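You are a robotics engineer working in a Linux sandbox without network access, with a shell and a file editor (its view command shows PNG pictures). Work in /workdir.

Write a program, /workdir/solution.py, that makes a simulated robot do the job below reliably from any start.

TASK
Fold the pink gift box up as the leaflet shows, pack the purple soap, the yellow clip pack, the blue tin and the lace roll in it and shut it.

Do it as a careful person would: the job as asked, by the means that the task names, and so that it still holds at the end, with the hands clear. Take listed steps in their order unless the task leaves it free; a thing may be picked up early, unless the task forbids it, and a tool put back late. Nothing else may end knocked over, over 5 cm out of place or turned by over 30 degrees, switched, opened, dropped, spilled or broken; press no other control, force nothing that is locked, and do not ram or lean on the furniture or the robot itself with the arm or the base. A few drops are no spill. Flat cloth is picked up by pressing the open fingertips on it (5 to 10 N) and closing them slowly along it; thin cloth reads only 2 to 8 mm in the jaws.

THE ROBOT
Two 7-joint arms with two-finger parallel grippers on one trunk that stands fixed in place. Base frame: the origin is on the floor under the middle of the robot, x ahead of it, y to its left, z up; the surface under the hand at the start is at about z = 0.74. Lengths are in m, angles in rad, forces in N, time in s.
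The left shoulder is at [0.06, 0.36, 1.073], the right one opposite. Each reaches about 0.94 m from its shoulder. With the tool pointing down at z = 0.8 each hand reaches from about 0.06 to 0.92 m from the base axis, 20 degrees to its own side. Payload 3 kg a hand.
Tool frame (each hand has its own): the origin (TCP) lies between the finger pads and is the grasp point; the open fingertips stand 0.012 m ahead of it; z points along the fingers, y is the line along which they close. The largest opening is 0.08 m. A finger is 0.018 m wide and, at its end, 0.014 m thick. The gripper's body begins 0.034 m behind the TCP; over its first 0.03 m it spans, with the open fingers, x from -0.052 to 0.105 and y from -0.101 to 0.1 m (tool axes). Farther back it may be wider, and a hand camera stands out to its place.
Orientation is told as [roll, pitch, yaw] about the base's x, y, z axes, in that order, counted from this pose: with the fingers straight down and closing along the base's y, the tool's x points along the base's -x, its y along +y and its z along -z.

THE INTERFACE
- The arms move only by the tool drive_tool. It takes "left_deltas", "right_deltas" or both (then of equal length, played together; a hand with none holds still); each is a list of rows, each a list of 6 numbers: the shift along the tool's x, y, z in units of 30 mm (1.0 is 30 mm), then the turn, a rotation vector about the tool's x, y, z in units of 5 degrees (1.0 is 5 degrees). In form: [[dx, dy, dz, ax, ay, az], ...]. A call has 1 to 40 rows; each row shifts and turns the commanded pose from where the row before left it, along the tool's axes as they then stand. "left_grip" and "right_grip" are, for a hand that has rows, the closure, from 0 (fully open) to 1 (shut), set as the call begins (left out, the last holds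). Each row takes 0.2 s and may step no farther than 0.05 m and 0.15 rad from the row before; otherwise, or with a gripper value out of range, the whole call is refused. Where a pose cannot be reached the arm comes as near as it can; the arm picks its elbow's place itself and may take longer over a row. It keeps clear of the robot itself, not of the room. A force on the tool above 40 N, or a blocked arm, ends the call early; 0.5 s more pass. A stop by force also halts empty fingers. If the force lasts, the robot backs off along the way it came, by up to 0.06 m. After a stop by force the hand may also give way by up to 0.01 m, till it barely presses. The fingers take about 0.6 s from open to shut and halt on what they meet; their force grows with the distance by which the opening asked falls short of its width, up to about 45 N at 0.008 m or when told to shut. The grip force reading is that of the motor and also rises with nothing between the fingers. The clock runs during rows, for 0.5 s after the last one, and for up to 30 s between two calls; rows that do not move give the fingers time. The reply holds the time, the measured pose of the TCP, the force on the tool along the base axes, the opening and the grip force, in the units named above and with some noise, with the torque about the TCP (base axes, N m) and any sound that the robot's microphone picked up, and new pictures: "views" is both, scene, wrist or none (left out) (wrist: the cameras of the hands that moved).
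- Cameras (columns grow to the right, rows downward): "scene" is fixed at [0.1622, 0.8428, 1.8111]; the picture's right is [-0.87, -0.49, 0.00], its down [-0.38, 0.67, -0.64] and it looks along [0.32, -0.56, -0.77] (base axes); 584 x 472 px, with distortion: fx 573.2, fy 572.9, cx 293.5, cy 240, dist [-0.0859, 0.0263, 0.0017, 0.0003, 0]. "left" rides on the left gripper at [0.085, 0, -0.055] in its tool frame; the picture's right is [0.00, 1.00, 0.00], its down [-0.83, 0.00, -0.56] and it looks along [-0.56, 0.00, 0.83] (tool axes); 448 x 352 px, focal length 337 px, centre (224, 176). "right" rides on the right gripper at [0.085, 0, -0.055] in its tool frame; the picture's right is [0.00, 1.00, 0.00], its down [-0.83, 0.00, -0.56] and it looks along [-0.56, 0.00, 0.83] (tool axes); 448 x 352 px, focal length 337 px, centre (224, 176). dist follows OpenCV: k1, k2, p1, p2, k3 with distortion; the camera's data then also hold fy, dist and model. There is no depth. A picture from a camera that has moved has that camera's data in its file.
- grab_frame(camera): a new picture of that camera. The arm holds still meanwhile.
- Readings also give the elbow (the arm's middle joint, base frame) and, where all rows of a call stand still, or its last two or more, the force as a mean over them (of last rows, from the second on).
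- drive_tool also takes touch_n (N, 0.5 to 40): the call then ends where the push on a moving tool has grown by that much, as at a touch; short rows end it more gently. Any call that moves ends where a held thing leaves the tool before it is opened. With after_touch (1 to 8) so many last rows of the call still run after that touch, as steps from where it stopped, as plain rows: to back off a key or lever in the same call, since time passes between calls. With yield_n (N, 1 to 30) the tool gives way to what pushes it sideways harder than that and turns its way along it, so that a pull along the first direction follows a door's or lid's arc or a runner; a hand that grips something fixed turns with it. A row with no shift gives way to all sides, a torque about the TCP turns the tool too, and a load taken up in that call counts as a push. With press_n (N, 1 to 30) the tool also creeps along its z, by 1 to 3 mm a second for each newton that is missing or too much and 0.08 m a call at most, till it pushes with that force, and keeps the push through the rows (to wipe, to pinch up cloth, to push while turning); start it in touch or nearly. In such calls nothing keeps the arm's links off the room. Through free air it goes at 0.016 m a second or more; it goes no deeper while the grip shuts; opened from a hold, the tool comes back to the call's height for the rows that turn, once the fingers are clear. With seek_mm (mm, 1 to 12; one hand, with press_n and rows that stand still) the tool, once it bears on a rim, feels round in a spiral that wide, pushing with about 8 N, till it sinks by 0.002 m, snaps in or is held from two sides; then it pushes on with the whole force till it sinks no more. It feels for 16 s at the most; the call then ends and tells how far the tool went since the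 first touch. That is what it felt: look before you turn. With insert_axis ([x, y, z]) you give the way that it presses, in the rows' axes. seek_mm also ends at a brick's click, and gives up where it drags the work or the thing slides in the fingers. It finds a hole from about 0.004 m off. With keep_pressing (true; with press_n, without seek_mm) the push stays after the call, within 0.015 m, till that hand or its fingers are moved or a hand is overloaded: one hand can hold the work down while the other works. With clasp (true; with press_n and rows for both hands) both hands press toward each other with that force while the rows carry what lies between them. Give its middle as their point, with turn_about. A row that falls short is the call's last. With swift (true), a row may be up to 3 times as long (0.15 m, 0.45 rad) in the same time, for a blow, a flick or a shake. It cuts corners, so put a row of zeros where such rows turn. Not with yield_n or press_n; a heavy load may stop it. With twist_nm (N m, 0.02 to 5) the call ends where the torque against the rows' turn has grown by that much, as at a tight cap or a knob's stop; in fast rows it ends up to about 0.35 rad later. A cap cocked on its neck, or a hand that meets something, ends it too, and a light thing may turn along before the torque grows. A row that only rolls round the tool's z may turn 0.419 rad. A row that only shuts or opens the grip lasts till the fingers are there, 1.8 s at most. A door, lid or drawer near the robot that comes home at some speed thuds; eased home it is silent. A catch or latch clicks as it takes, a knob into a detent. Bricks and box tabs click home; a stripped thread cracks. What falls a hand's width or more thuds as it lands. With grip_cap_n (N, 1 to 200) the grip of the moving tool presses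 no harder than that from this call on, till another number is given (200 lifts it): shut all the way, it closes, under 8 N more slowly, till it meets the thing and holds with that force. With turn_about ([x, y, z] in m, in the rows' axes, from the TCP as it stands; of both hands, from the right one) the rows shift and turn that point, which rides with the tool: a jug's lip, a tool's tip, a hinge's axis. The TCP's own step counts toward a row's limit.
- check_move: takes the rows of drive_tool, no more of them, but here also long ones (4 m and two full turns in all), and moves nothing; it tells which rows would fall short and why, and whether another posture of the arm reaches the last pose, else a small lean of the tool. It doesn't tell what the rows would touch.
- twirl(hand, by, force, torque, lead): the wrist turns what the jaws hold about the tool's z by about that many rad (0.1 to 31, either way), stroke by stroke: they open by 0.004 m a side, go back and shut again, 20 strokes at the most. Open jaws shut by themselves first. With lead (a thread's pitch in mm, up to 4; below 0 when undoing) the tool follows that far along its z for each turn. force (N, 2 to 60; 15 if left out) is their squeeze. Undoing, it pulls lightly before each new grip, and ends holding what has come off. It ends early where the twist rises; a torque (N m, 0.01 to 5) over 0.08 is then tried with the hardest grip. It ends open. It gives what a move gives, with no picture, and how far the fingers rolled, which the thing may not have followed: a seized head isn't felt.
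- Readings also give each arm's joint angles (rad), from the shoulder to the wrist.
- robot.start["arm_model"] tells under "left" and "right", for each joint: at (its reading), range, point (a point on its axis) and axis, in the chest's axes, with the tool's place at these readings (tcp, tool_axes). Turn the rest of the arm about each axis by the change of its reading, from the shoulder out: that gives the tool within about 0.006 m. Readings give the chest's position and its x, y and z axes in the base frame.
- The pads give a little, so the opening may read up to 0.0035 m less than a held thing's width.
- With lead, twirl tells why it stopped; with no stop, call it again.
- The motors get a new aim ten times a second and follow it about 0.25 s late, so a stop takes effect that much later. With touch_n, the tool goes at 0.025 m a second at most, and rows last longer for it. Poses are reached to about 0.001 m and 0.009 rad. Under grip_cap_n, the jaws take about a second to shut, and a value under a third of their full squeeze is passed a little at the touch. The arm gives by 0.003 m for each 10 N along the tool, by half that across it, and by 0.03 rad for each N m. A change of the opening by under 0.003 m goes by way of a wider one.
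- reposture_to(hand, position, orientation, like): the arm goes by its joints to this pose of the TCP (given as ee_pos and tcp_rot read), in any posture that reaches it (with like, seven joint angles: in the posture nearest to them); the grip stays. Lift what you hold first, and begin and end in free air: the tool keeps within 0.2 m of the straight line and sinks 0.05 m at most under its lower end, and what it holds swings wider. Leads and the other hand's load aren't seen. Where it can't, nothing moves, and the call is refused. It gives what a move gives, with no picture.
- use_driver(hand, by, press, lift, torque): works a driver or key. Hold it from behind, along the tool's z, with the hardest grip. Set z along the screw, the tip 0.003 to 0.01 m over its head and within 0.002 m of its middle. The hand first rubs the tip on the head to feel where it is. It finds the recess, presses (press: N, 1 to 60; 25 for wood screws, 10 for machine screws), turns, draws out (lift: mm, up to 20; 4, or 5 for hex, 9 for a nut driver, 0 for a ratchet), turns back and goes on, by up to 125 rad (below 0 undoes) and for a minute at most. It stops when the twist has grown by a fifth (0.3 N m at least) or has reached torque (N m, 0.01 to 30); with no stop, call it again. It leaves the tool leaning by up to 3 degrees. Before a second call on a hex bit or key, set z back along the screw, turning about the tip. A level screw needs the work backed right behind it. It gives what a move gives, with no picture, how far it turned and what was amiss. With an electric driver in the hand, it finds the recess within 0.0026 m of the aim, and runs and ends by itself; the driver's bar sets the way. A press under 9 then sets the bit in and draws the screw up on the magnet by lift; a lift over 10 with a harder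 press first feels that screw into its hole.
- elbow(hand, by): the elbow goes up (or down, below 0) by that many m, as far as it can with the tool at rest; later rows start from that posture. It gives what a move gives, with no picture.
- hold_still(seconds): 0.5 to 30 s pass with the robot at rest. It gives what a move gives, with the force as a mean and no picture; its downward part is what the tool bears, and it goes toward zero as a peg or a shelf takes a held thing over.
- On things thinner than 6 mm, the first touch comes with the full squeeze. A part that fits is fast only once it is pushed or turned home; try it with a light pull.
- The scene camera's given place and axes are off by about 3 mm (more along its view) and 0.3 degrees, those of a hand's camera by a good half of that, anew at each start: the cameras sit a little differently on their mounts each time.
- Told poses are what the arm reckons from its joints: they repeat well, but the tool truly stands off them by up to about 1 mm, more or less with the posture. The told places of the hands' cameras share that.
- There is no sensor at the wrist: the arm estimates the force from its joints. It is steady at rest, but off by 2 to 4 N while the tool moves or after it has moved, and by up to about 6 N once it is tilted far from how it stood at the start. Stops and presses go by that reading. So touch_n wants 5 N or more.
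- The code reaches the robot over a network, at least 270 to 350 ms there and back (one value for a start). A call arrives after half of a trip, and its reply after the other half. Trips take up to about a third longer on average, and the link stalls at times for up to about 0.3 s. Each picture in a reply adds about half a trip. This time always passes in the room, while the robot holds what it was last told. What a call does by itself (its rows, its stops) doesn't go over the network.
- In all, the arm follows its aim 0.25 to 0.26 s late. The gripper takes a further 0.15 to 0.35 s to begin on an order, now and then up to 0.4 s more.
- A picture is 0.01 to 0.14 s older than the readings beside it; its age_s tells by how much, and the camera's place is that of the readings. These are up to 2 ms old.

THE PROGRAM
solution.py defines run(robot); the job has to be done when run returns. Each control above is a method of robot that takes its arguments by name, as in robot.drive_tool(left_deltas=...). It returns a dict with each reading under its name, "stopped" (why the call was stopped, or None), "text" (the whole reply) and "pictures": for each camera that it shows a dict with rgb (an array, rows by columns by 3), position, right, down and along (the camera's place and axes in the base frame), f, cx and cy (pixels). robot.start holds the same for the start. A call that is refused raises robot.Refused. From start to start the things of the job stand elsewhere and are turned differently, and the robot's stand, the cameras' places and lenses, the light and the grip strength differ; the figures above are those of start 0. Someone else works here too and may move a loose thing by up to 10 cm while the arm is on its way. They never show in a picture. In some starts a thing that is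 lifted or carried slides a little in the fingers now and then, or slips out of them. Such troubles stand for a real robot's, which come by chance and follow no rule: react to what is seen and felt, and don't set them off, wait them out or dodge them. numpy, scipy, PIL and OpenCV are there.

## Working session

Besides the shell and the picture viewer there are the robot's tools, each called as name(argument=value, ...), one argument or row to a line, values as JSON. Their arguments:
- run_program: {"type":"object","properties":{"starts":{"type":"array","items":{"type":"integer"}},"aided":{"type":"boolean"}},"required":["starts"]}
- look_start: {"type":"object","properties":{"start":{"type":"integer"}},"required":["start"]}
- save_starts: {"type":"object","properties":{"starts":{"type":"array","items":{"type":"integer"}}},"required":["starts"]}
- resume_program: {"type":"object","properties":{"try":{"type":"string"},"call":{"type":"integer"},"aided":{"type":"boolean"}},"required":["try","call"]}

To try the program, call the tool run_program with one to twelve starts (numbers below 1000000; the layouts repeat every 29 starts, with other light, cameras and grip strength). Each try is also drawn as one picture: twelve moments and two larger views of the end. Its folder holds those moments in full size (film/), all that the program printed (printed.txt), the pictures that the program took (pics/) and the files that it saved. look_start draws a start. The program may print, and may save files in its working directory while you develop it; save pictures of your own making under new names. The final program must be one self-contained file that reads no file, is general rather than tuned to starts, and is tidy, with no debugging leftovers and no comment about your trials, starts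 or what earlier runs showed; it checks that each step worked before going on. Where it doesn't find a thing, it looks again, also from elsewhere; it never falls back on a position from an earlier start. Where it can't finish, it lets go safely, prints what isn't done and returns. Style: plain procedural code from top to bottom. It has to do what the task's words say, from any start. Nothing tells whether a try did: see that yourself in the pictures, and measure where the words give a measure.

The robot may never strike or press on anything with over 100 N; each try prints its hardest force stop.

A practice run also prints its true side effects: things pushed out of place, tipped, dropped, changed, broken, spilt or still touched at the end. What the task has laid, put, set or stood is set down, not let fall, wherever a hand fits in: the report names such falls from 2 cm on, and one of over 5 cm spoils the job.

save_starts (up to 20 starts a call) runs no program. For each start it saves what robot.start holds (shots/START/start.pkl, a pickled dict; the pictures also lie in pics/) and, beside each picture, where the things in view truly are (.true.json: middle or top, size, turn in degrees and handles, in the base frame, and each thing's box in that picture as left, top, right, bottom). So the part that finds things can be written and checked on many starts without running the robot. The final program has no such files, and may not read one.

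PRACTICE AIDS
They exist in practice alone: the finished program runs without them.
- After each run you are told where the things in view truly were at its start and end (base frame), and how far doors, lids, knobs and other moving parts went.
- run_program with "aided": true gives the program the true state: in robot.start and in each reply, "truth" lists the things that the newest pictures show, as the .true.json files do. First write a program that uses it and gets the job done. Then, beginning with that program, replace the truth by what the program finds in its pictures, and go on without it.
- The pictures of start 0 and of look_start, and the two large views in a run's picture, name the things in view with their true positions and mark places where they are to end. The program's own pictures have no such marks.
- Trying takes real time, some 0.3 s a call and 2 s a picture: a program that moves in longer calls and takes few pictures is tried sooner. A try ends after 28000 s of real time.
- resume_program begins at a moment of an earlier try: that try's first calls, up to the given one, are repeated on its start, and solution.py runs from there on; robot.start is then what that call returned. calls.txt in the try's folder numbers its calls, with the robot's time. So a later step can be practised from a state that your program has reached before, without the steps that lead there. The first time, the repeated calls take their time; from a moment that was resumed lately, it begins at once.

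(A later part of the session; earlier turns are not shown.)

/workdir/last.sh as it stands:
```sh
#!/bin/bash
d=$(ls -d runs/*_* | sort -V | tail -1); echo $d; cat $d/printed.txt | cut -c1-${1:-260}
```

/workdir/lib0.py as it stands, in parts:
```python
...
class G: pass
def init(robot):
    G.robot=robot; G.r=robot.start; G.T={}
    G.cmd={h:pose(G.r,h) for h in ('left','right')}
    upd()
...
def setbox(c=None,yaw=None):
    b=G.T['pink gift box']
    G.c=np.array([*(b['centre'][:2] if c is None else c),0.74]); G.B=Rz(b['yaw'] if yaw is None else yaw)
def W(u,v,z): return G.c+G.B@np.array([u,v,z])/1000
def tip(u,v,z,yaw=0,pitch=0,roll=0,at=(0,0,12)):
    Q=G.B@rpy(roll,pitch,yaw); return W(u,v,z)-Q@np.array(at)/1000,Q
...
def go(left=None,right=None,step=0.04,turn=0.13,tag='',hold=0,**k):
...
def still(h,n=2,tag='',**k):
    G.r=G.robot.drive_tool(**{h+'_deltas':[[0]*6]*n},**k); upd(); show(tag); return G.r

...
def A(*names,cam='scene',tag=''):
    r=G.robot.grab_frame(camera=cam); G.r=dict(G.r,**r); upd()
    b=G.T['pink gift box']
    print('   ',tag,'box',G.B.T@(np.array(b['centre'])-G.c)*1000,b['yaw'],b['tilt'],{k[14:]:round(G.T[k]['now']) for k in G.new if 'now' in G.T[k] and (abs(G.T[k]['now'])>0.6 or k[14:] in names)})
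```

```bash
cd /workdir && ./last.sh 200 | head -22
```

```text
runs/014_start2
 t=3.5 | l [-164.9    0.1  199.4] F[-1.3  1.2 -1.9] o80.0 | r [164.9   0.1 200.1] F[0.5 0.1 1.1] o80.0
 t=5.3 | l [-59.1   0.2  69.8] F[-0.5 -0.1 -2.6] o0.0 | r [164.7   0.3  69.6] F[-0.4  0.   0.1] o0.0
 t=6.7 | l [-60.1   0.5   6.7] F[-0.8  0.  -1.3] o0.0 | r [159.7   1.1   7.9] F[-0.1 -0.3  0.2] o0.0
 t=8.6 | l [-59.5   1.3   3. ] F[-0.7 -6.5 19.9] o0.0 | r [156.1  -0.1   0.1] F[-0.7 -0.9  1.3] o0.0
preload t=10.6 | l [-60.1   2.1   3.1] F[-2.2 -4.5 18.9] o0.0 | r [150.    1.3   0.2] F[9.9 0.3 2.7] o0.0
 t=13.5 | l [-61.8   2.7   3. ] F[-6.1 -3.4 16.4] o0.0 | r [141.2   0.9  26. ] F[14.8 -1.3  3.4] o0.0
     box [-1.4  1.7  1. ] -102.0 0 {'right side': 31}
 t=15.8 | l [-61.8   2.7   3. ] F[-4.9 -3.1 17.2] o0.0 | r [155.4   0.2   3.3] F[-0.8  0.1  1.2] o0.0
     box [-1.4  1.7  1. ] -102.0 0 {'right side': 10}
 t=20.3 | l [-61.8   2.8   3. ] F[-4.7 -1.7 17.9] o0.0 | r [100.9   0.5  38.1] F[3.5 0.1 2.8] o0.0
     box [-1.4  1.7  1. ] -102.0 0 {'right side': 90}
 t=24.2 | l [-61.8   2.8   3. ] F[-5.7 -1.2 17.3] o0.0 | r [68.1  1.  24.1] F[10.7 -2.9 11.2] o0.0
     box [-1.4  1.7  1. ] -102.0 0 {'right side': 146, 'right front ear': -26, 'right back ear': -26}
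 t=27.0 | l [-61.8   2.9   3. ] F[-6.5 -3.3 17.5] o0.0 | r [125.4   0.3  69.7] F[-0.2  0.6 -0.2] o0.0
     box [-1.6  2.7  1. ] -102.0 0 {'right side': 77, 'right front ear': -10, 'right back ear': -10}
 t=28.9 | l [-59.8   0.1  69.3] F[ 0.1  0.4 -1.7] o0.0 | r [124.7   0.2  69.9] F[0.5 0.4 0.4] o0.0
 t=30.3 | l [-164.6   -0.    69.7] F[-1.   2.   0.3] o0.0 | r [59.   1.  70.3] F[0.8 0.6 1.5] o0.0
 t=31.5 | l [-158.5    0.2    7. ] F[ 0.2 -1.1  0.6] o0.0 | r [58.5  0.7  7.9] F[-0.3 -0.6 -0.3] o0.0
 t=33.3 | l [-155.5   -0.     0.2] F[-0.3  0.3  0. ] o0.0 | r [58.7  1.2  2.5] F[ 3.3 -2.4 14.9] o0.0
preload t=35.3 | l [-151.1    0.2    0.3] F[-10.8  -0.1  -1.4] o0.0 | r [58.8  1.4  2.5] F[ 4.  -2.4 15.1] o0.0
 t=38.1 | l [-141.6    0.9   28.4] F[-17.    0.2   5.7] o0.0 | r [60.3  1.8  2.4] F[ 8.8 -4.  18.3] o0.0
```

```bash
cd /workdir && cat runs/014_start2/calls.txt | cut -c1-150; for r in 008 009 010 011 012; do echo == $r; grep -o "{'.*" runs/${r}_start2/printed.txt | cut -c1-100 | tr '\n' ' ' | cut -c1-1500; echo; done
```

```text
1 3.5 s drive_tool
2 5.3 s drive_tool
3 6.7 s drive_tool
4 8.6 s drive_tool
5 10.6 s drive_tool
6 13.5 s drive_tool
7 13.8 s grab_frame
8 15.8 s drive_tool
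9 16.2 s grab_frame
10 20.3 s drive_tool
11 20.6 s grab_frame
12 24.2 s drive_tool
13 24.5 s grab_frame
14 27.0 s drive_tool
15 27.3 s grab_frame
16 28.9 s drive_tool
17 30.3 s drive_tool
18 31.5 s drive_tool
19 33.3 s drive_tool
20 35.3 s drive_tool
21 38.1 s drive_tool
22 38.4 s grab_frame
23 40.4 s drive_tool
24 40.6 s grab_frame
25 44.8 s drive_tool
26 45.1 s grab_frame
27 48.7 s drive_tool
28 49.0 s grab_frame
29 51.6 s drive_tool
30 52.0 s grab_frame
31 53.4 s drive_tool
32 53.7 s grab_frame
== 008
{'left side': 1} {'left side': 1} {'left side': 1} {'left side': 1} {'left side': 1} {'left side': 1} {'left side': 1} {'left side': 1} {'left side': 1} {'left side': 1} {'left side': 1} {'left side': 1} {'left side': 1} {'left side': 1} {'left side': 1} {'left side': 1} {'left side': 1} 

== 009
{'right side': 8} {'right side': 16} {'right side': 40} {'right side': 17} {'right side': 17} {'right side': 17} {'right side': 17} {'right side': 17} {'right side': 17} {'right side': 17} {'right side': 17} {'right side': 17} {'right side': 17} {'right side': 17} {'right side': 17} {'right side': 17} {'right side': 17} {'right side': 17} 

== 010
{'right side': 35} {'right side': 90} {'right side': 101} {'right side': 105} {'right side': 45} {'right side': 110} {'right side': 116} {'right side': 120} {'right side': 68} {'right side': 131} {'right side': 74} {'right side': 140, 'right front ear': -10, 'right back ear': -10} {'right side': 79} {'right side': 147, 'right front ear': -28, 'right back ear': -28} {'right side': 84, 'right front ear': -10, 'right back ear': -10} {'right side': 84, 'right front ear': -11, 'right back ear': -11} 

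== 011

== 012
```

```bash
cd /workdir && cat > e3.py <<'EOF'
def S(a): return np.sin(np.radians(a))
def C(a): return np.cos(np.radians(a))
def run(robot):
    init(robot); setbox()
    k=lambda u,z: tip(u,0,z,180)
    arc=lambda a: k(100.5+40*C(a),40*S(a))
    def over(amax,t,up=False):
        go(right=[k(110,40)]+[arc(a) for a in list(range(90,amax,5))+[amax]],hold=1);A()
        if t: robot.hold_still(seconds=t);A()
        go(right=[arc(a) for a in range(amax-10,85,-10)]+[k(125,42)]);A(tag='rest')
    over(120,0);over(120,0);over(120,10);over(135,0);over(135,0);over(135,10);over(150,0);over(150,10);over(160,0)
    robot.hold_still(seconds=10);A()
EOF
cat lib0.py e3.py > solution.py
```

```text
(no output)
```

resume_program(
  try="014_start2",
  call=11,
  aided=true,
)

```text
start 2: the program ran to its end; ended at 122 s after 44 calls; force stops 0; side effects: gift box is still touched; picture: runs/015_start2/film.png
truly, at the start (base frame, m): pink gift box middle [0.531, 0.086, 0.741], turned -102.0 degrees; purple soap middle [0.638, -0.267, 0.757], turned 89.0 degrees; pink gift box inside top [0.533, 0.085, 0.743], turned -102.0 degrees; yellow clip pack middle [0.64, -0.183, 0.756], turned 89.0 degrees; blue tin middle [0.731, -0.184, 0.757], turned 89.0 degrees; lace roll middle [0.729, -0.268, 0.757], turned 89.0 degrees; pink gift box left back ear middle [0.644, 0.18, 0.741], turned to 0.0 degrees (shut 90.0, open 0.0); pink gift box left lid wing middle [0.729, 0.151, 0.741], turned to 0.0 degrees (shut 90.0, open 0.0); pink gift box back wall middle [0.62, 0.067, 0.741], turned to -0.0 degrees (shut 90.0, open 0.0); pink gift box left side middle [0.555, 0.199, 0.741], turned to 0.0 degrees (shut 90.0, open 0.0); pink gift box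 lid middle [0.704, 0.049, 0.741], turned to -0.0 degrees (shut 90.0, open 0.0); board of goods middle [0.682, -0.226, 0.744], turned 89.0 degrees; pink gift box right side middle [0.507, -0.028, 0.741], turned to 0.0 degrees (shut 90.0, open 0.0); pink gift box lid flap middle [0.784, 0.032, 0.741], turned to 0.0 degrees (shut 90.0, open 0.0); pink gift box left front ear middle [0.465, 0.218, 0.741], turned to -0.0 degrees (shut 90.0, open 0.0); pink gift box right back ear middle [0.596, -0.047, 0.741], turned to 0.0 degrees (shut 90.0, open 0.0)
truly, at the end (base frame, m): pink gift box middle [0.534, 0.087, 0.741], turned -102.0 degrees; blue tin middle [0.731, -0.184, 0.757], turned 89.0 degrees; pink gift box right side middle [0.515, -0.001, 0.766], turned to 92.6 degrees (shut 90.0, open 0.0); pink gift box left side middle [0.558, 0.2, 0.742], turned to 0.1 degrees (shut 90.0, open 0.0); pink gift box right back ear middle [0.596, -0.034, 0.767], turned to -33.2 degrees (shut 90.0, open 0.0); pink gift box right front ear middle [0.425, 0.002, 0.767], turned to -31.5 degrees (shut 90.0, open 0.0); pink gift box left back ear middle [0.647, 0.181, 0.742], turned to 0.1 degrees (shut 90.0, open 0.0); pink gift box back wall middle [0.623, 0.068, 0.742], turned to 0.1 degrees (shut 90.0, open 0.0); pink gift box left front ear middle [0.468, 0.22, 0.742], turned to 0.0 degrees (shut 90.0, open 0.0); pink gift box front wall middle [0.444, 0.106, 0.742], turned to 0.0 degrees (shut 90.0, open 0.0); pink gift box wall top middle [0.417, 0.112, 0.742], turned to -0.0 degrees (shut 90.0, open 0.0); pink gift box inner wall middle [0.39, 0.118, 0.742], turned to -0.0 degrees (shut 90.0, open 0.0); pink gift box left lid wing middle [0.732, 0.152, 0.742], turned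 to 0.0 degrees (shut 90.0, open 0.0); pink gift box lid middle [0.707, 0.05, 0.742], turned to -0.1 degrees (shut 90.0, open 0.0); pink gift box right lid wing middle [0.688, -0.054, 0.742], turned to 0.0 degrees (shut 90.0, open 0.0); board of goods middle [0.682, -0.226, 0.744], turned 89.0 degrees
truly, parts that move: pink gift box left back ear turns from 90 (shut) to 0 (open) degrees: 0 at the start, 0 to 0.1 on the way, 0.1 at the end; pink gift box left lid wing turns from 90 (shut) to 0 (open) degrees: 0 at the start, 0 to 0 on the way, 0 at the end; pink gift box back wall turns from 90 (shut) to 0 (open) degrees: -0 at the start, -0 to 0.1 on the way, 0.1 at the end; pink gift box left side turns from 90 (shut) to 0 (open) degrees: 0 at the start, 0 to 0.1 on the way, 0.1 at the end; pink gift box lid turns from 90 (shut) to 0 (open) degrees: -0 at the start, -0.1 to -0 on the way, -0.1 at the end; pink gift box right side turns from 90 (shut) to 0 (open) degrees: 0 at the start, 0 to 157.9 on the way, 92.6 at the end; pink gift box lid flap turns from 90 (shut) to 0 (open) degrees: 0 at the start, 0 to 0 on the way, 0 at the end; pink gift box left front ear turns from 90 (shut) to 0 (open) degrees: -0 at the start, -0 to -0 on the way, 0 at the end
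2.  16.1] o0.0 | r [124.6   0.2  41.2] F[-0.7 -0.6 -0.1] o0.0
    rest box [-0.2  1.   1. ] -102.0 0 {'right side': 78, 'right back ear': -1, 'right front ear': -1}
 t=57.0 | l [-59.8   1.2   3.1] F[-5.2  2.  16.5] o0.0 | r [72.6  0.2 29.2] F[ 4.7 -0.1  5.8] o0.0
     box [-0.2  1.   1. ] -102.0 0 {'right side': 138, 'right back ear': -7, 'right front ear': -7}
 t=59.3 | l [-59.8   1.2   3.1] F[-5.7  1.7 17.7] o0.0 | r [124.2   0.2  41. ] F[ 0.3  0.8 -0.4] o0.0
    rest box [-0.2  1.   1. ] -102.0 0 {'right side': 79, 'right back ear': -1, 'right front ear': -1}
 t=63.0 | l [-59.9   1.4   3. ] F[-5.2  0.8 16.7] o0.0 | r [72.8 -0.2 28.9] F[5.2 1.1 4. ] o0.0
     box [-0.2  1.   1. ] -102.0 0 {'right side': 138, 'right back ear': -6, 'right front ear': -6}
     box [-0.2  1.   1. ] -102.0 0 {'right side': 138, 'right back ear': -8, 'right front ear': -8}
 t=76.7 | l [-59.9   1.4   3. ] F[-5.9  0.9 16.5] o0.0 | r [124.    0.4  41.5] F[-0.8  0.   0.5] o0.0
    rest box [-0.2  1.   1. ] -102.0 0 {'right side': 82, 'right back ear': -1, 'right front ear': -1}
 t=81.3 | l [-59.9   1.4   3. ] F[-5.8 -0.2 17.4] o0.0 | r [67.8  0.4 23.4] F[11.1 -2.8 12.3] o0.0
     box [-0.2  1.   1. ] -102.0 0 {'right side': 148, 'right back ear': -32, 'right front ear': -32}
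 t=84.0 | l [-59.9   1.4   3. ] F[-5.1  0.9 16.7] o0.0 | r [123.8   0.4  40.7] F[-1.6 -0.1 -0.4] o0.0
    rest box [-0.2  1.   1. ] -102.0 0 {'right side': 85, 'right back ear': -16, 'right front ear': -16}
 t=88.3 | l [-59.9   1.4   3. ] F[-5.5  1.2 16.5] o0.0 | r [67.6  0.2 22.1] F[10.3 -2.   9.5] o0.0
     box [-0.2  1.   1. ] -102.0 0 {'right side': 150, 'right front ear': -42, 'right back ear': -41}
     box [-0.2  1.   1. ] -102.0 0 {'right side': 152, 'right front ear': -52, 'right back ear': -51}
 t=102.2 | l [-59.9   1.5   3. ] F[-5.6  0.4 15.6] o0.0 | r [123.9  -0.6  41.4] F[-1.8  1.1  0.5] o0.0
    rest box [-0.2  1.   1. ] -102.0 0 {'right side': 91, 'right front ear': -28, 'right back ear': -28}
 t=106.9 | l [-59.9   1.5   3. ] F[-5.9 -0.2 15.4] o0.0 | r [64.6  0.1 17.4] F[14.  -4.6 14. ] o0.0
     box [-0.2  1.   1. ] -102.0 0 {'right side': 158, 'right back ear': -68, 'right front ear': -63}
 t=109.9 | l [-59.9   1.5   3. ] F[-6.  -0.8 14.9] o0.0 | r [123.7   0.3  41. ] F[-1.2  0.2  0.2] o0.0
    rest box [-0.2  1.   1. ] -102.0 0 {'right side': 93, 'right back ear': -33, 'right front ear': -32}
     box [-0.2  1.   1. ] -102.0 0 {'right side': 93, 'right back ear': -33, 'right front ear': -32}
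```

```bash
cd /workdir && ./last.sh 200 | sed 's/| l .*| r/r/'
```

```text
runs/015_start2
 t=23.4 r [80.4  0.1 34.8] F[4.2 0.2 1.1] o0.0
     box [0. 0. 1.] -102.0 0 {'right side': 123}
 t=25.4 r [124.2   0.3  41.5] F[-0.8 -0.7  0.6] o0.0
    rest box [0. 0. 1.] -102.0 0 {'right side': 64}
 t=28.5 r [79.7 -0.2 34.4] F[3.3 0.7 1. ] o0.0
     box [0. 0. 1.] -102.0 0 {'right side': 124}
 t=30.6 r [123.9  -0.5  41.3] F[-1.   0.2  1.1] o0.0
    rest box [0. 0. 1.] -102.0 0 {'right side': 68}
 t=33.6 r [80.3 -0.  34.5] F[ 1.8 -0.5  1.3] o0.0
     box [0. 0. 1.] -102.0 0 {'right side': 124}
     box [0. 0. 1.] -102.0 0 {'right side': 124}
 t=47.2 r [124.2   0.1  41.8] F[-1.1  0.5  0.5] o0.0
    rest box [0. 0. 1.] -102.0 0 {'right side': 73}
 t=50.9 r [72.6  0.2 29. ] F[ 5.7 -0.6  4.9] o0.0
     box [-0.2  1.   1. ] -102.0 0 {'right side': 138, 'right back ear': -7, 'right front ear': -7}
 t=53.3 r [124.6   0.2  41.2] F[-0.7 -0.6 -0.1] o0.0
    rest box [-0.2  1.   1. ] -102.0 0 {'right side': 78, 'right back ear': -1, 'right front ear': -1}
 t=57.0 r [72.6  0.2 29.2] F[ 4.7 -0.1  5.8] o0.0
     box [-0.2  1.   1. ] -102.0 0 {'right side': 138, 'right back ear': -7, 'right front ear': -7}
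 t=59.3 r [124.2   0.2  41. ] F[ 0.3  0.8 -0.4] o0.0
    rest box [-0.2  1.   1. ] -102.0 0 {'right side': 79, 'right back ear': -1, 'right front ear': -1}
 t=63.0 r [72.8 -0.2 28.9] F[5.2 1.1 4. ] o0.0
     box [-0.2  1.   1. ] -102.0 0 {'right side': 138, 'right back ear': -6, 'right front ear': -6}
     box [-0.2  1.   1. ] -102.0 0 {'right side': 138, 'right back ear': -8, 'right front ear': -8}
 t=76.7 r [124.    0.4  41.5] F[-0.8  0.   0.5] o0.0
    rest box [-0.2  1.   1. ] -102.0 0 {'right side': 82, 'right back ear': -1, 'right front ear': -1}
 t=81.3 r [67.8  0.4 23.4] F[11.1 -2.8 12.3] o0.0
     box [-0.2  1.   1. ] -102.0 0 {'right side': 148, 'right back ear': -32, 'right front ear': -32}
 t=84.0 r [123.8   0.4  40.7] F[-1.6 -0.1 -0.4] o0.0
    rest box [-0.2  1.   1. ] -102.0 0 {'right side': 85, 'right back ear': -16, 'right front ear': -16}
 t=88.3 r [67.6  0.2 22.1] F[10.3 -2.   9.5] o0.0
     box [-0.2  1.   1. ] -102.0 0 {'right side': 150, 'right front ear': -42, 'right back ear': -41}
     box [-0.2  1.   1. ] -102.0 0 {'right side': 152, 'right front ear': -52, 'right back ear': -51}
 t=102.2 r [123.9  -0.6  41.4] F[-1.8  1.1  0.5] o0.0
    rest box [-0.2  1.   1. ] -102.0 0 {'right side': 91, 'right front ear': -28, 'right back ear': -28}
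 t=106.9 r [64.6  0.1 17.4] F[14.  -4.6 14. ] o0.0
     box [-0.2  1.   1. ] -102.0 0 {'right side': 158, 'right back ear': -68, 'right front ear': -63}
 t=109.9 r [123.7   0.3  41. ] F[-1.2  0.2  0.2] o0.0
    rest box [-0.2  1.   1. ] -102.0 0 {'right side': 93, 'right back ear': -33, 'right front ear': -32}
     box [-0.2  1.   1. ] -102.0 0 {'right side': 93, 'right back ear': -33, 'right front ear': -32}
```

```bash
cd /workdir
cat >> lib0.py <<'EOF'
def S(a): return np.sin(np.radians(a))
def C(a): return np.cos(np.radians(a))
def wait(t): G.r=dict(G.r,**G.robot.hold_still(seconds=t))
def grip(h,w,n=3,tag='',**k): return still(h,n,tag,**{h+'_grip':float(np.clip(1-w/80,0,1))},**k)
EOF
cat > e2.py <<'EOF'
def side(s,amax,K,H):
    ky=180 if s>0 else 0; hy=180-ky
    k=lambda u,z: tip(s*u,0,z,ky)
    go(**{H:tip(-s*60,0,70,hy),K:k(165,70)},left_grip=1,right_grip=1)
    go(**{H:tip(-s*60,0,8,hy),K:k(160,8)})
    go(**{H:tip(-s*60,0,-4,hy),K:k(156,0.3)},step=0.004,hold=1)
    go(**{K:k(146.5,0.3)},step=0.003,hold=2,tag='preload')
    go(**{K:[k(100.5+46*C(a),0.3+0.87*46*S(a)) for a in range(4,41,4)]},hold=8)
    go(**{K:[k(152,24),k(156,3)]},step=0.01)
    go(**{K:[k(100.5+48*C(a),max(3,49*S(a)-11)) for a in range(15,91,5)]+[k(100.5+40*C(a),40*S(a)) for a in list(range(95,amax,5))+[amax]]})
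    wait(6);A()
    go(**{K:[k(100.5+40*C(a),40*S(a)) for a in range(amax-10,85,-10)]+[k(125,42),k(125,70)]})
    go(**{H:tip(-s*60,0,70,hy)})
def ear(s,e,K,H,w):
    k=lambda u,v,z=28: tip(s*u,e*v,z,90)
    f=lambda a,z=28: k(91.5+34-44*S(a),63+44*C(a),z)
    go(**{H:tip(-s*95,-e*40,75,90),K:k(175,103,75),H+'_grip':0.5,K+'_grip':1-54/80})
    go(**{H:tip(-s*95,-e*40,28,90),K:k(175,103)},step=0.02)
    go(**{H:tip(-s*91.5,-e*40,28,90),H+'_grip':1},hold=4,tag='pinch')
    go(**{K:[f(a) for a in range(-40,91,10)]});A()
    go(**{K:k(93-w/2,14)},step=0.008);A()
    grip(K,w); wait(6);A()
    grip(K,60); go(**{K:k(93-w/2,14,75),H:tip(-s*91.5,-e*40,28,90),H+'_grip':0.5},step=0.015)
    go(**{H:tip(-s*95,-e*40,75,90)});A(tag='rest')
def run(robot):
    init(robot); setbox()
    go(left=tip(-165,0,200,0),right=tip(165,0,200,180))
    side(1,137,'right','left');A();setbox()
    side(-1,137,'left','right');A();setbox()
    go(left=tip(-150,0,120,90),right=tip(150,0,120,90))
    ear(1,-1,'right','left',29);setbox()
    ear(1,1,'right','left',28);setbox()
    ear(-1,-1,'left','right',29);setbox()
    ear(-1,1,'left','right',28)
    go(left=tip(-250,0,220,90),right=tip(250,0,220,90));A()
EOF
cat lib0.py e2.py > solution.py
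```

```text
(no output)
```

run_program(
  starts=[2],
  aided=true,
)

```text
start 2: the program ran to its end; ended at 177 s after 84 calls; force stops 4, the hardest at 42 N; side effects: none; picture: runs/016_start2/film.png
truly, at the start (base frame, m): pink gift box middle [0.531, 0.086, 0.741], turned -102.0 degrees; purple soap middle [0.638, -0.267, 0.757], turned 89.0 degrees; pink gift box inside top [0.533, 0.085, 0.743], turned -102.0 degrees; yellow clip pack middle [0.64, -0.183, 0.756], turned 89.0 degrees; blue tin middle [0.731, -0.184, 0.757], turned 89.0 degrees; lace roll middle [0.729, -0.268, 0.757], turned 89.0 degrees; pink gift box left back ear middle [0.644, 0.18, 0.741], turned to 0.0 degrees (shut 90.0, open 0.0); pink gift box left lid wing middle [0.729, 0.151, 0.741], turned to 0.0 degrees (shut 90.0, open 0.0); pink gift box back wall middle [0.62, 0.067, 0.741], turned to -0.0 degrees (shut 90.0, open 0.0); pink gift box left side middle [0.555, 0.199, 0.741], turned to 0.0 degrees (shut 90.0, open 0.0); pink gift box lid middle [0.704, 0.049, 0.741], turned to -0.0 degrees (shut 90.0, open 0.0); board of goods middle [0.682, -0.226, 0.744], turned 89.0 degrees; pink gift box right side middle [0.507, -0.028, 0.741], turned to 0.0 degrees (shut 90.0, open 0.0); pink gift box lid flap middle [0.784, 0.032, 0.741], turned to 0.0 degrees (shut 90.0, open 0.0); pink gift box left front ear middle [0.465, 0.218, 0.741], turned to -0.0 degrees (shut 90.0, open 0.0); pink gift box right back ear middle [0.596, -0.047, 0.741], turned to 0.0 degrees (shut 90.0, open 0.0)
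truly, at the end (base frame, m): pink gift box middle [0.547, 0.194, 0.741], turned -105.0 degrees; purple soap middle [0.638, -0.267, 0.757], turned 89.0 degrees; pink gift box inside top [0.549, 0.194, 0.743], turned -105.0 degrees; yellow clip pack middle [0.64, -0.183, 0.756], turned 89.0 degrees; blue tin middle [0.731, -0.184, 0.757], turned 89.0 degrees; lace roll middle [0.729, -0.268, 0.757], turned 89.0 degrees; pink gift box left side middle [0.571, 0.285, 0.766], turned to 84.6 degrees (shut 90.0, open 0.0); pink gift box right side middle [0.522, 0.102, 0.766], turned to 80.9 degrees (shut 90.0, open 0.0); pink gift box left back ear middle [0.659, 0.263, 0.766], turned to -4.2 degrees (shut 90.0, open 0.0); pink gift box right back ear middle [0.61, 0.078, 0.766], turned to -0.2 degrees (shut 90.0, open 0.0); pink gift box left front ear middle [0.484, 0.288, 0.768], turned to 41.2 degrees (shut 90.0, open 0.0); pink gift box right front ear middle [0.459, 0.147, 0.77], turned to 70.5 degrees (shut 90.0, open 0.0); pink gift box left lid wing middle [0.748, 0.249, 0.742], turned to 1.3 degrees (shut 90.0, open 0.0); pink gift box right lid wing middle [0.694, 0.046, 0.742], turned to 1.3 degrees (shut 90.0, open 0.0); board of goods middle [0.682, -0.226, 0.744], turned 89.0 degrees; pink gift box back wall middle [0.635, 0.17, 0.742], turned to 0.0 degrees (shut 90.0, open 0.0)
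truly, parts that move: pink gift box left back ear turns from 90 (shut) to 0 (open) degrees: 0 at the start, -12.1 to 0.1 on the way, -4.2 at the end; pink gift box left lid wing turns from 90 (shut) to 0 (open) degrees: 0 at the start, 0 to 1.4 on the way, 1.3 at the end; pink gift box back wall turns from 90 (shut) to 0 (open) degrees: -0 at the start, -0 to 2.4 on the way, 0 at the end; pink gift box left side turns from 90 (shut) to 0 (open) degrees: 0 at the start, 0 to 143.3 on the way, 84.6 at the end; pink gift box lid turns from 90 (shut) to 0 (open) degrees: -0 at the start, -0.1 to 3.3 on the way, -0.1 at the end; pink gift box right side turns from 90 (shut) to 0 (open) degrees: 0 at the start, 0 to 137.2 on the way, 80.9 at the end; pink gift box lid flap turns from 90 (shut) to 0 (open) degrees: 0 at the start, 0 to 0 on the way, 0 at the end; pink gift box left front ear turns from 90 (shut) to 0 (open) degrees: -0 at the start, -11.9 to 41.7 on the way, 41.2 at the end
1.2 -1.8] o60.2 | r [106.9  38.5  56.6] F[-0.7 -0.6  0.1] o39.6
    rest box [22.2 47.4  2. ] -105.0 0 {'right side': 81, 'left front ear': 42, 'right front ear': 70, 'left side': 83, 'wall top': 1, 'inner wall': 1, 'right lid wing': 1, 'left back ear': -5}
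 t=147.5 | l [-93.3 -59.8  72.5] F[-1.5  0.  -3.3] o54.2 | r [87.7  5.7 56.9] F[-1.  -0.7  0.8] o39.6 STOP stopped in row 3 (right hand): the force on the tool passed its limit at 40 N (the readings are from after the stop); the commanded pose is now the measured one
 t=149.1 | l [-111.7  -26.2   62.1] F[-0.1 -0.1  0.3] o54.2 | r [93.6  4.4 49.8] F[-0.2  0.1 -0.2] o39.6 STOP stopped in row 4 (right hand): the force on the tool passed its limit at 40 N (the readings are from after the stop); the commanded pose is now the measured one
pinch t=151.1 | l [-112.1  -27.2   62.3] F[-5.  -2.2  0.8] o54.2 | r [ 91.1 -33.7  37.7] F[ 7.4  8.1 21. ] o2.2
 t=155.9 | l [-81.7  62.5  28. ] F[ 1.7  0.7 -1.8] o54.2 | r [ 89.9 -36.3  37.8] F[ 1.1  3.4 18.9] o2.2
     box [ -3.4 -25.8   2. ] -105.0 0 {'left back ear': -4, 'right side': 89, 'right front ear': 70, 'left side': 77, 'left lid wing': 1, 'wall top': 1}
 t=158.8 | l [-78.9  13.8  28.7] F[-0.4 -0.3 -2.5] o54.2 | r [ 89.9 -36.3  37.8] F[ 0.5  2.7 19.1] o2.2
     box [ -3.4 -25.8   2. ] -105.0 0 {'right side': 89, 'left side': 78, 'left back ear': -4, 'right front ear': 70, 'left front ear': 41, 'left lid wing': 1, 'wall top': 1}
 t=161.1 | l [-80.2  13.6  28.5] F[-2.   0.4 -3.4] o28.7 | r [ 90.1 -36.5  37.8] F[ 1.3  1.9 19.8] o2.2
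     box [ -2.5 -25.5   1. ] -105.0 0 {'right side': 89, 'left side': 93, 'left back ear': -4, 'right front ear': 70, 'left front ear': 41, 'left lid wing': 1, 'wall top': 1}
 t=170.3 | l [-78.4  13.4  27.6] F[-1.   1.4 -2.1] o59.8 | r [ 90.1 -36.7  37.7] F[ 1.1  1.3 19.5] o2.2
 t=172.4 | l [-78.8  13.8  75.1] F[-0.9 -0.2 -3.6] o59.8 | r [ 89.7 -36.6  37.7] F[0.1 0.7 1.4] o40.1
 t=173.8 | l [-78.7  13.7  74.8] F[-2.3 -0.1 -1.6] o59.8 | r [ 96.2 -39.4  73.6] F[0.8 0.2 0.4] o40.1
    rest box [ -3.4 -25.8   1. ] -105.0 0 {'right side': 81, 'left side': 85, 'left back ear': -4, 'right front ear': 70, 'left front ear': 41, 'wall top': 1, 'left lid wing': 1}
 t=176.2 | l [-248.8   -0.7  220.6] F[ 0.4  0.5 -3.4] o59.8 | r [250.8   1.  218.6] F[-0.4  0.6  0.4] o40.1
     box [ -3.4 -25.8   1. ] -105.0 0 {'left side': 85, 'right side': 81, 'left back ear': -4, 'left front ear': 41, 'right front ear': 70, 'left lid wing': 1, 'right lid wing': 1}
```

```bash
cd /workdir && ./last.sh 200 | sed -n '10,62p'
```

```text
     box [-1.4  1.7  1. ] -102.0 0 {'right side': 137, 'right front ear': -6, 'right back ear': -6}
 t=32.5 | l [-61.7   2.7   3.1] F[-6.6 -2.8 18.6] o0.0 | r [124.7   0.3  70.2] F[-0.3 -0.2 -0.1] o0.0
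 t=33.8 | l [-59.5   0.5  68.7] F[-0.6  1.6 -2.7] o0.0 | r [124.5   1.   69.5] F[-0.7  0.1  0.2] o0.0
     box [-1.4  1.7  1. ] -102.0 0 {'right side': 81, 'right front ear': -1, 'right back ear': -1}
 t=35.7 | l [-165.     0.3   69.4] F[-0.1  1.2 -2.6] o0.0 | r [60.4  1.2 69.5] F[1.  0.7 1. ] o0.0
 t=36.9 | l [-159.9    0.1    7.7] F[-2.8  0.4  0. ] o0.0 | r [59.3  0.5  7.6] F[0.1 0.4 0.9] o0.0
 t=38.8 | l [-155.9    1.1    0.6] F[-0.8 -1.4  0.5] o0.0 | r [59.1  1.3  2.5] F[ 2.2 -3.2 15.8] o0.0
preload t=40.8 | l [-149.6   -0.     0.2] F[-6.1  0.   0.3] o0.0 | r [59.1  1.4  2.5] F[ 2.5 -2.8 16. ] o0.0
 t=45.2 | l [-140.7    0.1   27.2] F[-12.2  -1.1  -0.8] o0.0 | r [60.6  1.9  2.4] F[ 5.9 -2.3 16.5] o0.0
 t=47.0 | l [-155.2    0.2    3.1] F[-0.   0.2 -0.2] o0.0 | r [60.4  1.9  2.4] F[ 5.9 -2.6 17.2] o0.0
 t=53.1 | l [-72.4   0.2  29.1] F[-5.9  0.5  2.6] o0.0 | r [60.3  2.1  2.4] F[ 7.  -2.9 16.4] o0.0
     box [0.8 1.2 1. ] -102.0 0 {'left side': 137, 'right side': 81, 'left back ear': -6, 'left front ear': -6, 'right back ear': -1, 'right front ear': -1}
 t=62.5 | l [-125.1   -0.4   69.5] F[-0.2 -0.1 -3.1] o0.0 | r [59.7  2.5  2.6] F[ 6.4 -1.8 15.5] o0.0
 t=63.8 | l [-124.8    0.3   69.1] F[ 1.  -0.3 -1.3] o0.0 | r [60.6  0.6 69.2] F[-0.3  0.3  0.2] o0.0
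     box [0.8 1.2 1. ] -102.0 0 {'left side': 81, 'right side': 81, 'left front ear': -1, 'left back ear': -1, 'right back ear': -1, 'right front ear': -1}
 t=67.7 | l [-149.6    0.4  119.3] F[ 0.4 -0.1 -2.2] o0.0 | r [150.4   0.7 119.1] F[-1.8  0.   0.4] o0.0
 t=69.7 | l [-94.6  39.5  73.6] F[-0.2  0.6 -0.1] o40.0 | r [ 174.8 -102.3   73.8] F[-0.3  0.5  0.7] o54.0
 t=71.1 | l [-95.1  40.1  27. ] F[-0.4 -0.1 -1.1] o40.0 | r [ 174.8 -102.3   26.7] F[ 1.1 -0.5  1.1] o54.0
pinch t=72.9 | l [-91.4  40.1  27.3] F[-0.4 -0.5 -0.9] o2.8 | r [ 174.8 -102.3   26.8] F[ 1.  -0.1  1. ] o54.0
 t=76.5 | l [-105.8   49.3   29.8] F[-27.   24.5  -2.6] o8.9 | r [ 89.1 -72.1  25.4] F[ 26.1 -25.3  12.2] o50.2
     box [-23.2  17.6   8. ] -96.0 2 {'right front ear': 22, 'left side': 112, 'left back ear': -1, 'back wall': 1, 'right side': 123, 'front wall': -13, 'wall top': 6, 'inner wall': 5, 'left front ea
 t=78.3 | l [-112.4   52.3   29.9] F[-13.    9.4  -2.8] o2.9 | r [ 91.5 -69.9  29.3] F[13.  -8.6 10.7] o51.0 STOP stopped in row 2 (right hand): the force on the tool passed its limit at 42 N (the rea
     box [-21.  17.   6.] -98.0 3 {'right front ear': 22, 'left side': 94, 'right side': 122, 'back wall': 2, 'front wall': -12, 'wall top': 6, 'inner wall': 4, 'left front ear': -1}
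 t=80.6 | l [-109.2   51.4   29.6] F[-6.8  7.6 -3.2] o2.8 | r [ 88.2 -69.6  29.7] F[ 6.2 -8.3  9.3] o28.0
     box [-15.9  17.1   6. ] -97.0 3 {'right front ear': 21, 'left side': 93, 'right side': 120, 'front wall': -11, 'wall top': 5, 'back wall': 2, 'inner wall': 4, 'left front ear': -1}
 t=89.8 | l [-113.6   52.4   30.2] F[-16.5  12.6  -4.4] o2.9 | r [ 93.  -69.5  28.7] F[15.4 -8.8  9.8] o57.6
 t=91.4 | l [-106.4   48.8   29.7] F[-3.  -0.8  0.4] o40.3 | r [ 82.7 -36.3  53.3] F[ 3.9 -5.   0.8] o59.4
 t=92.6 | l [-108.3   47.3   76.2] F[ 0.6  0.9 -2. ] o39.8 | r [ 81.1 -34.4  53.8] F[ 1.5 -1.8 -0.2] o59.9
    rest box [-51.4  35.1  14. ] -92.0 6 {'right front ear': 43, 'left side': 81, 'right side': 94, 'left back ear': -1, 'back wall': 2, 'front wall': -2, 'left front ear': -1, 'wall top': 1, 'inner w
 t=95.0 | l [-105.   -31.6   76.1] F[ 0.5  1.  -0.6] o39.8 | r [174.3  82.5  53.8] F[-0.1 -0.7  0.9] o53.9
 t=96.4 | l [-105.7  -30.1   29.7] F[ 1.  -0.5  0.5] o39.8 | r [174.4  83.1   7.5] F[-0.2 -0.   0.2] o53.9
pinch t=98.2 | l [-102.5  -30.8   29.2] F[-1.2  0.8 -1.2] o0.0 | r [174.5  82.9   7.3] F[-0.3 -0.  -0.4] o53.9
 t=101.8 | l [-110.3  -34.9   28.2] F[-21.3 -13.4   2.3] o0.0 | r [92.5 50.2  6.4] F[20.8 13.   2.4] o50.8
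     box [-37.8 -35.3   3. ] -82.0 1 {'left side': 143, 'right side': 94, 'left back ear': -12, 'left front ear': -12, 'back wall': 2, 'front wall': -5, 'right front ear': 71, 'wall top': 3, 'left lid
 t=104.8 | l [-101.1  -33.3   28.6] F[-1.8 -9.6  0.4] o0.0 | r [80.4 -2.3  7.1] F[ 0.4 10.8 -1. ] o53.9
     box [-71.  -57.5   2. ] -92.0 0 {'left side': 84, 'right side': 84, 'left back ear': -5, 'left front ear': -5, 'right front ear': 71, 'wall top': 1}
 t=107.1 | l [-101.1  -33.2   28.7] F[ -1.  -10.3  -0.2] o0.0 | r [80.4 -2.6  7. ] F[ 1.1 10.1 -1.6] o27.8
     box [-71.  -57.5   2. ] -92.0 0 {'left side': 84, 'right side': 81, 'left back ear': -5, 'left front ear': -5, 'right front ear': 71, 'wall top': 1}
 t=117.2 | l [-102.3  -30.5   29.1] F[-0.9 -0.3 -1.8] o0.0 | r [80.4 -0.8  7.2] F[ 0.6  0.  -0.1] o59.9
 t=118.9 | l [-101.3  -31.1   28.9] F[-1.9 -4.7  0.5] o40.0 | r [79.4 -3.6 53.6] F[ 0.6  5.4 -1.4] o59.9
 t=120.1 | l [-105.2  -32.6   74.4] F[-1.4 -2.9 -6. ] o40.0 | r [77.5 -4.5 55.2] F[-0.6  5.2  2.6] o59.9
    rest box [-76.  -57.7   2. ] -91.0 0 {'right side': 81, 'left side': 84, 'left back ear': -5, 'right front ear': 70, 'left front ear': -5, 'wall top': 1}
 t=122.3 | l [-180.3  -99.    76.6] F[ 1.3  0.  -2.7] o54.0 | r [93.1 24.1 53.4] F[ 0.1 -0.2 -0.2] o39.8
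 t=123.8 | l [-181.4  -98.9   29.9] F[-0.9  1.4  0.9] o54.0 | r [91.8 22.7  7.1] F[-1.1  0.5  1.7] o39.8
pinch t=125.6 | l [-181.7  -98.8   29.8] F[-1.3  1.2 -1.4] o54.0 | r [89.1 22.9  7. ] F[-0.3  1.3  0.4] o2.6
 t=129.2 | l [-99.5 -64.3  28.2] F[-29.1 -24.5   7.2] o49.6 | r [105.   37.3  10.1] F[29.3 21.   7.5] o3.4
     box [10.5 26.2  7. ] -99.0 4 {'right side': 94, 'left front ear': 26, 'front wall': -14, 'wall top': 7, 'left side': 121, 'inner wall': 4, 'back wall': 2, 'lid': 1, 'left back ear': -5}
 t=130.8 | l [-99.8 -64.1  31.2] F[-5.  -5.5  3.9] o48.6 | r [108.7  40.2   9.7] F[ 5.5  5.9 -1.4] o2.8 STOP stopped in row 2 (left hand): the force on the tool passed its limit at 42 N (the readings 
     box [14.5 28.3  6. ] -98.0 3 {'right side': 92, 'left front ear': 26, 'left side': 117, 'front wall': -12, 'wall top': 6, 'back wall': 2, 'inner wall': 4, 'lid': 1, 'left back ear': -5}
 t=133.1 | l [-99.1 -63.   29.9] F[-1.6 -1.9  2.7] o28.3 | r [106.5  39.5  10. ] F[ 2.5  3.5 -0.8] o2.8
     box [11.5 27.2  5. ] -98.0 2 {'right side': 91, 'left front ear': 24, 'left side': 108, 'front wall': -7, 'wall top': 2, 'inner wall': 2, 'back wall': 2, 'left back ear': -5}
 t=142.6 | l [-102.4  -65.    29.5] F[-12.2  -5.1  -0.4] o58.8 | r [110.5  40.8   9.4] F[9.7 5.1 0.3] o2.6
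 t=144.4 | l [-78.1 -12.1  72.9] F[ 0.4 -0.4 -2.9] o60.2 | r [105.2  37.7   9.7] F[0.2 0.8 0.6] o39.6
```

```bash
cd /workdir && awk '$2<70' runs/016_start2/calls.txt | tail -5
cat > e4.py <<'EOF'
def ear(s,e,K,H,amax=152):
    r=49 if e<0 else 47
    y0=90 if e>0 else (270 if s>0 else -90)
    f=lambda a,z=27,du=0: tip(s*(91.5+du-r*S(a)),e*(63+r*C(a)),z,y0+s*e*a)
    h=lambda z,du=0: tip(-s*(91.5+du),-e*35,z,90,20*-e)
    go(**{H:h(90,4),K:tip(s*150,e*80,110,(y0+(180 if s>0 else 0)*1+ (0))/2 if 0 else (180 if s>0 else 0)),H+'_grip':0.5,K+'_grip':0.5})
    go(**{K:f(0,90,4)})
    go(**{H:h(27,4),K:f(0,27,4)},step=0.02)
    go(**{H:h(27),H+'_grip':1,K:f(0),K+'_grip':1},hold=4,tag='pinch')
    go(**{K:[f(a) for a in np.linspace(0,90,14)[1:]]});A()
    go(**{K:[f(a) for a in np.linspace(90,amax,10)[1:]]})
    wait(7);A()
    go(**{K:[f(a) for a in np.linspace(amax,90,10)[1:]]})
    go(**{K:f(90),H:h(27),H+'_grip':0.6,K+'_grip':0.6},hold=2)
    go(**{K:f(90,90),H:h(90)});A(tag='rest')
    go(**{K:tip(s*150,0,110,180 if s>0 else 0)})
def run(robot):
    init(robot);A(); setbox()
    ear(1,-1,'right','left');setbox()
    ear(1,1,'right','left');setbox()
    go(right=tip(150,0,110,90),left=tip(-150,0,110,0))
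    ear(-1,-1,'left','right');setbox()
    ear(-1,1,'left','right')
    go(left=tip(-250,0,220,90),right=tip(250,0,220,90));A()
EOF
cat lib0.py e4.py > solution.py
```

```text
23 62.5 s drive_tool
24 63.8 s drive_tool
25 64.1 s grab_frame
26 67.7 s drive_tool
27 69.7 s drive_tool
```

resume_program(
  try="016_start2",
  call=26,
  aided=true,
)

```text
start 2: the program crashed; ended at 68 s after 1 calls; force stops 0; side effects: none; picture: runs/017_start2/film.png
truly, at the start (base frame, m): pink gift box middle [0.531, 0.086, 0.741], turned -102.0 degrees; purple soap middle [0.638, -0.267, 0.757], turned 89.0 degrees; pink gift box inside top [0.533, 0.085, 0.743], turned -102.0 degrees; yellow clip pack middle [0.64, -0.183, 0.756], turned 89.0 degrees; blue tin middle [0.731, -0.184, 0.757], turned 89.0 degrees; lace roll middle [0.729, -0.268, 0.757], turned 89.0 degrees; pink gift box left back ear middle [0.644, 0.18, 0.741], turned to 0.0 degrees (shut 90.0, open 0.0); pink gift box left lid wing middle [0.729, 0.151, 0.741], turned to 0.0 degrees (shut 90.0, open 0.0); pink gift box back wall middle [0.62, 0.067, 0.741], turned to -0.0 degrees (shut 90.0, open 0.0); pink gift box left side middle [0.555, 0.199, 0.741], turned to 0.0 degrees (shut 90.0, open 0.0); pink gift box lid middle [0.704, 0.049, 0.741], turned to -0.0 degrees (shut 90.0, open 0.0); board of goods middle [0.682, -0.226, 0.744], turned 89.0 degrees; pink gift box right side middle [0.507, -0.028, 0.741], turned to 0.0 degrees (shut 90.0, open 0.0); pink gift box lid flap middle [0.784, 0.032, 0.741], turned to 0.0 degrees (shut 90.0, open 0.0); pink gift box left front ear middle [0.465, 0.218, 0.741], turned to -0.0 degrees (shut 90.0, open 0.0); pink gift box right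 back ear middle [0.596, -0.047, 0.741], turned to 0.0 degrees (shut 90.0, open 0.0)
truly, at the end (base frame, m): pink gift box middle [0.534, 0.086, 0.741], turned -102.0 degrees; purple soap middle [0.638, -0.267, 0.757], turned 89.0 degrees; pink gift box inside top [0.536, 0.086, 0.743], turned -102.0 degrees; yellow clip pack middle [0.64, -0.183, 0.756], turned 89.0 degrees; blue tin middle [0.731, -0.184, 0.757], turned 89.0 degrees; lace roll middle [0.729, -0.268, 0.757], turned 89.0 degrees; pink gift box left side middle [0.554, 0.18, 0.766], turned to 80.7 degrees (shut 90.0, open 0.0); pink gift box right side middle [0.514, -0.007, 0.766], turned to 80.6 degrees (shut 90.0, open 0.0); pink gift box left back ear middle [0.643, 0.161, 0.766], turned to -0.8 degrees (shut 90.0, open 0.0); pink gift box right back ear middle [0.603, -0.027, 0.766], turned to -0.8 degrees (shut 90.0, open 0.0); pink gift box right front ear middle [0.423, 0.011, 0.766], turned to -0.8 degrees (shut 90.0, open 0.0); pink gift box left front ear middle [0.463, 0.199, 0.766], turned to -0.8 degrees (shut 90.0, open 0.0); pink gift box back wall middle [0.623, 0.067, 0.742], turned to 0.0 degrees (shut 90.0, open 0.0); pink gift box front wall middle [0.445, 0.105, 0.742], turned to 0.0 degrees (shut 90.0, open 0.0); pink gift box left lid wing middle [0.732, 0.152, 0.742], turned to 0.0 degrees (shut 90.0, open 0.0); pink gift box right lid wing middle [0.688, -0.054, 0.742], turned to 0.0 degrees (shut 90.0, open 0.0)
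truly, parts that move: pink gift box left back ear turns from 90 (shut) to 0 (open) degrees: 0 at the start, -5.7 to 0.1 on the way, -0.8 at the end; pink gift box left lid wing turns from 90 (shut) to 0 (open) degrees: 0 at the start, 0 to 0 on the way, 0 at the end; pink gift box back wall turns from 90 (shut) to 0 (open) degrees: -0 at the start, -0 to 0.1 on the way, 0 at the end; pink gift box left side turns from 90 (shut) to 0 (open) degrees: 0 at the start, 0 to 137.3 on the way, 80.7 at the end; pink gift box lid turns from 90 (shut) to 0 (open) degrees: -0 at the start, -0 to -0 on the way, -0 at the end; pink gift box right side turns from 90 (shut) to 0 (open) degrees: 0 at the start, 0 to 137.2 on the way, 80.6 at the end; pink gift box lid flap turns from 90 (shut) to 0 (open) degrees: 0 at the start, 0 to 0 on the way, 0 at the end; pink gift box left front ear turns from 90 (shut) to 0 (open) degrees: -0 at the start, -5.8 to -0 on the way, -0.8 at the end
Traceback (most recent call last):
  File "solution.py", line 97, in run
    init(robot);A(); setbox()
                ~^^
  File "solution.py", line 75, in A
    print('   ',tag,'box',G.B.T@(np.array(b['centre'])-G.c)*1000,b['yaw'],b['tilt'],{k[14:]:round(G.T[k]['now']) for k in G.new if 'now' in G.T[k] and (abs(G.T[k]['now'])>0.6 or k[14:] in names)})
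                          ^^^
AttributeError: type object 'G' has no attribute 'B'
```

```bash
cd /workdir && ./last.sh 200 | head -42
```

```text
runs/017_start2
Traceback (most recent call last):
  File "solution.py", line 97, in run
    init(robot);A(); setbox()
                ~^^
  File "solution.py", line 75, in A
    print('   ',tag,'box',G.B.T@(np.array(b['centre'])-G.c)*1000,b['yaw'],b['tilt'],{k[14:]:round(G.T[k]['now']) for k in G.new if 'now' in G.T[k] and (abs(G.T[k]['now'])>0.6 or k[14:] in names)})
                          ^^^
AttributeError: type object 'G' has no attribute 'B'
```

```bash
cd /workdir && python3 - <<'EOF'
s=open('lib0.py').read()
s=s.replace("""    b=G.T['pink gift box']
    print('   ',tag,'box'""","""    b=G.T['pink gift box']
    if not hasattr(G,'B'): setbox()
    print('   ',tag,'box'""")
s=s.replace("{k[14:]:round(G.T[k]['now']) for k in G.new if 'now' in G.T[k] and (abs(G.T[k]['now'])>0.6 or k[14:] in names)}","' '.join(AB(k)+'%.0f'%G.T[k]['now'] for k in sorted(G.new) if 'now' in G.T[k] and (abs(G.T[k]['now'])>0.6 or k[14:] in names))")
s+="def AB(k): return ''.join(w[0].upper() for w in k[14:].split())+'='\n"
open('lib0.py','w').write(s)
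EOF
cat lib0.py e4.py > solution.py
```

```text
(no output)
```

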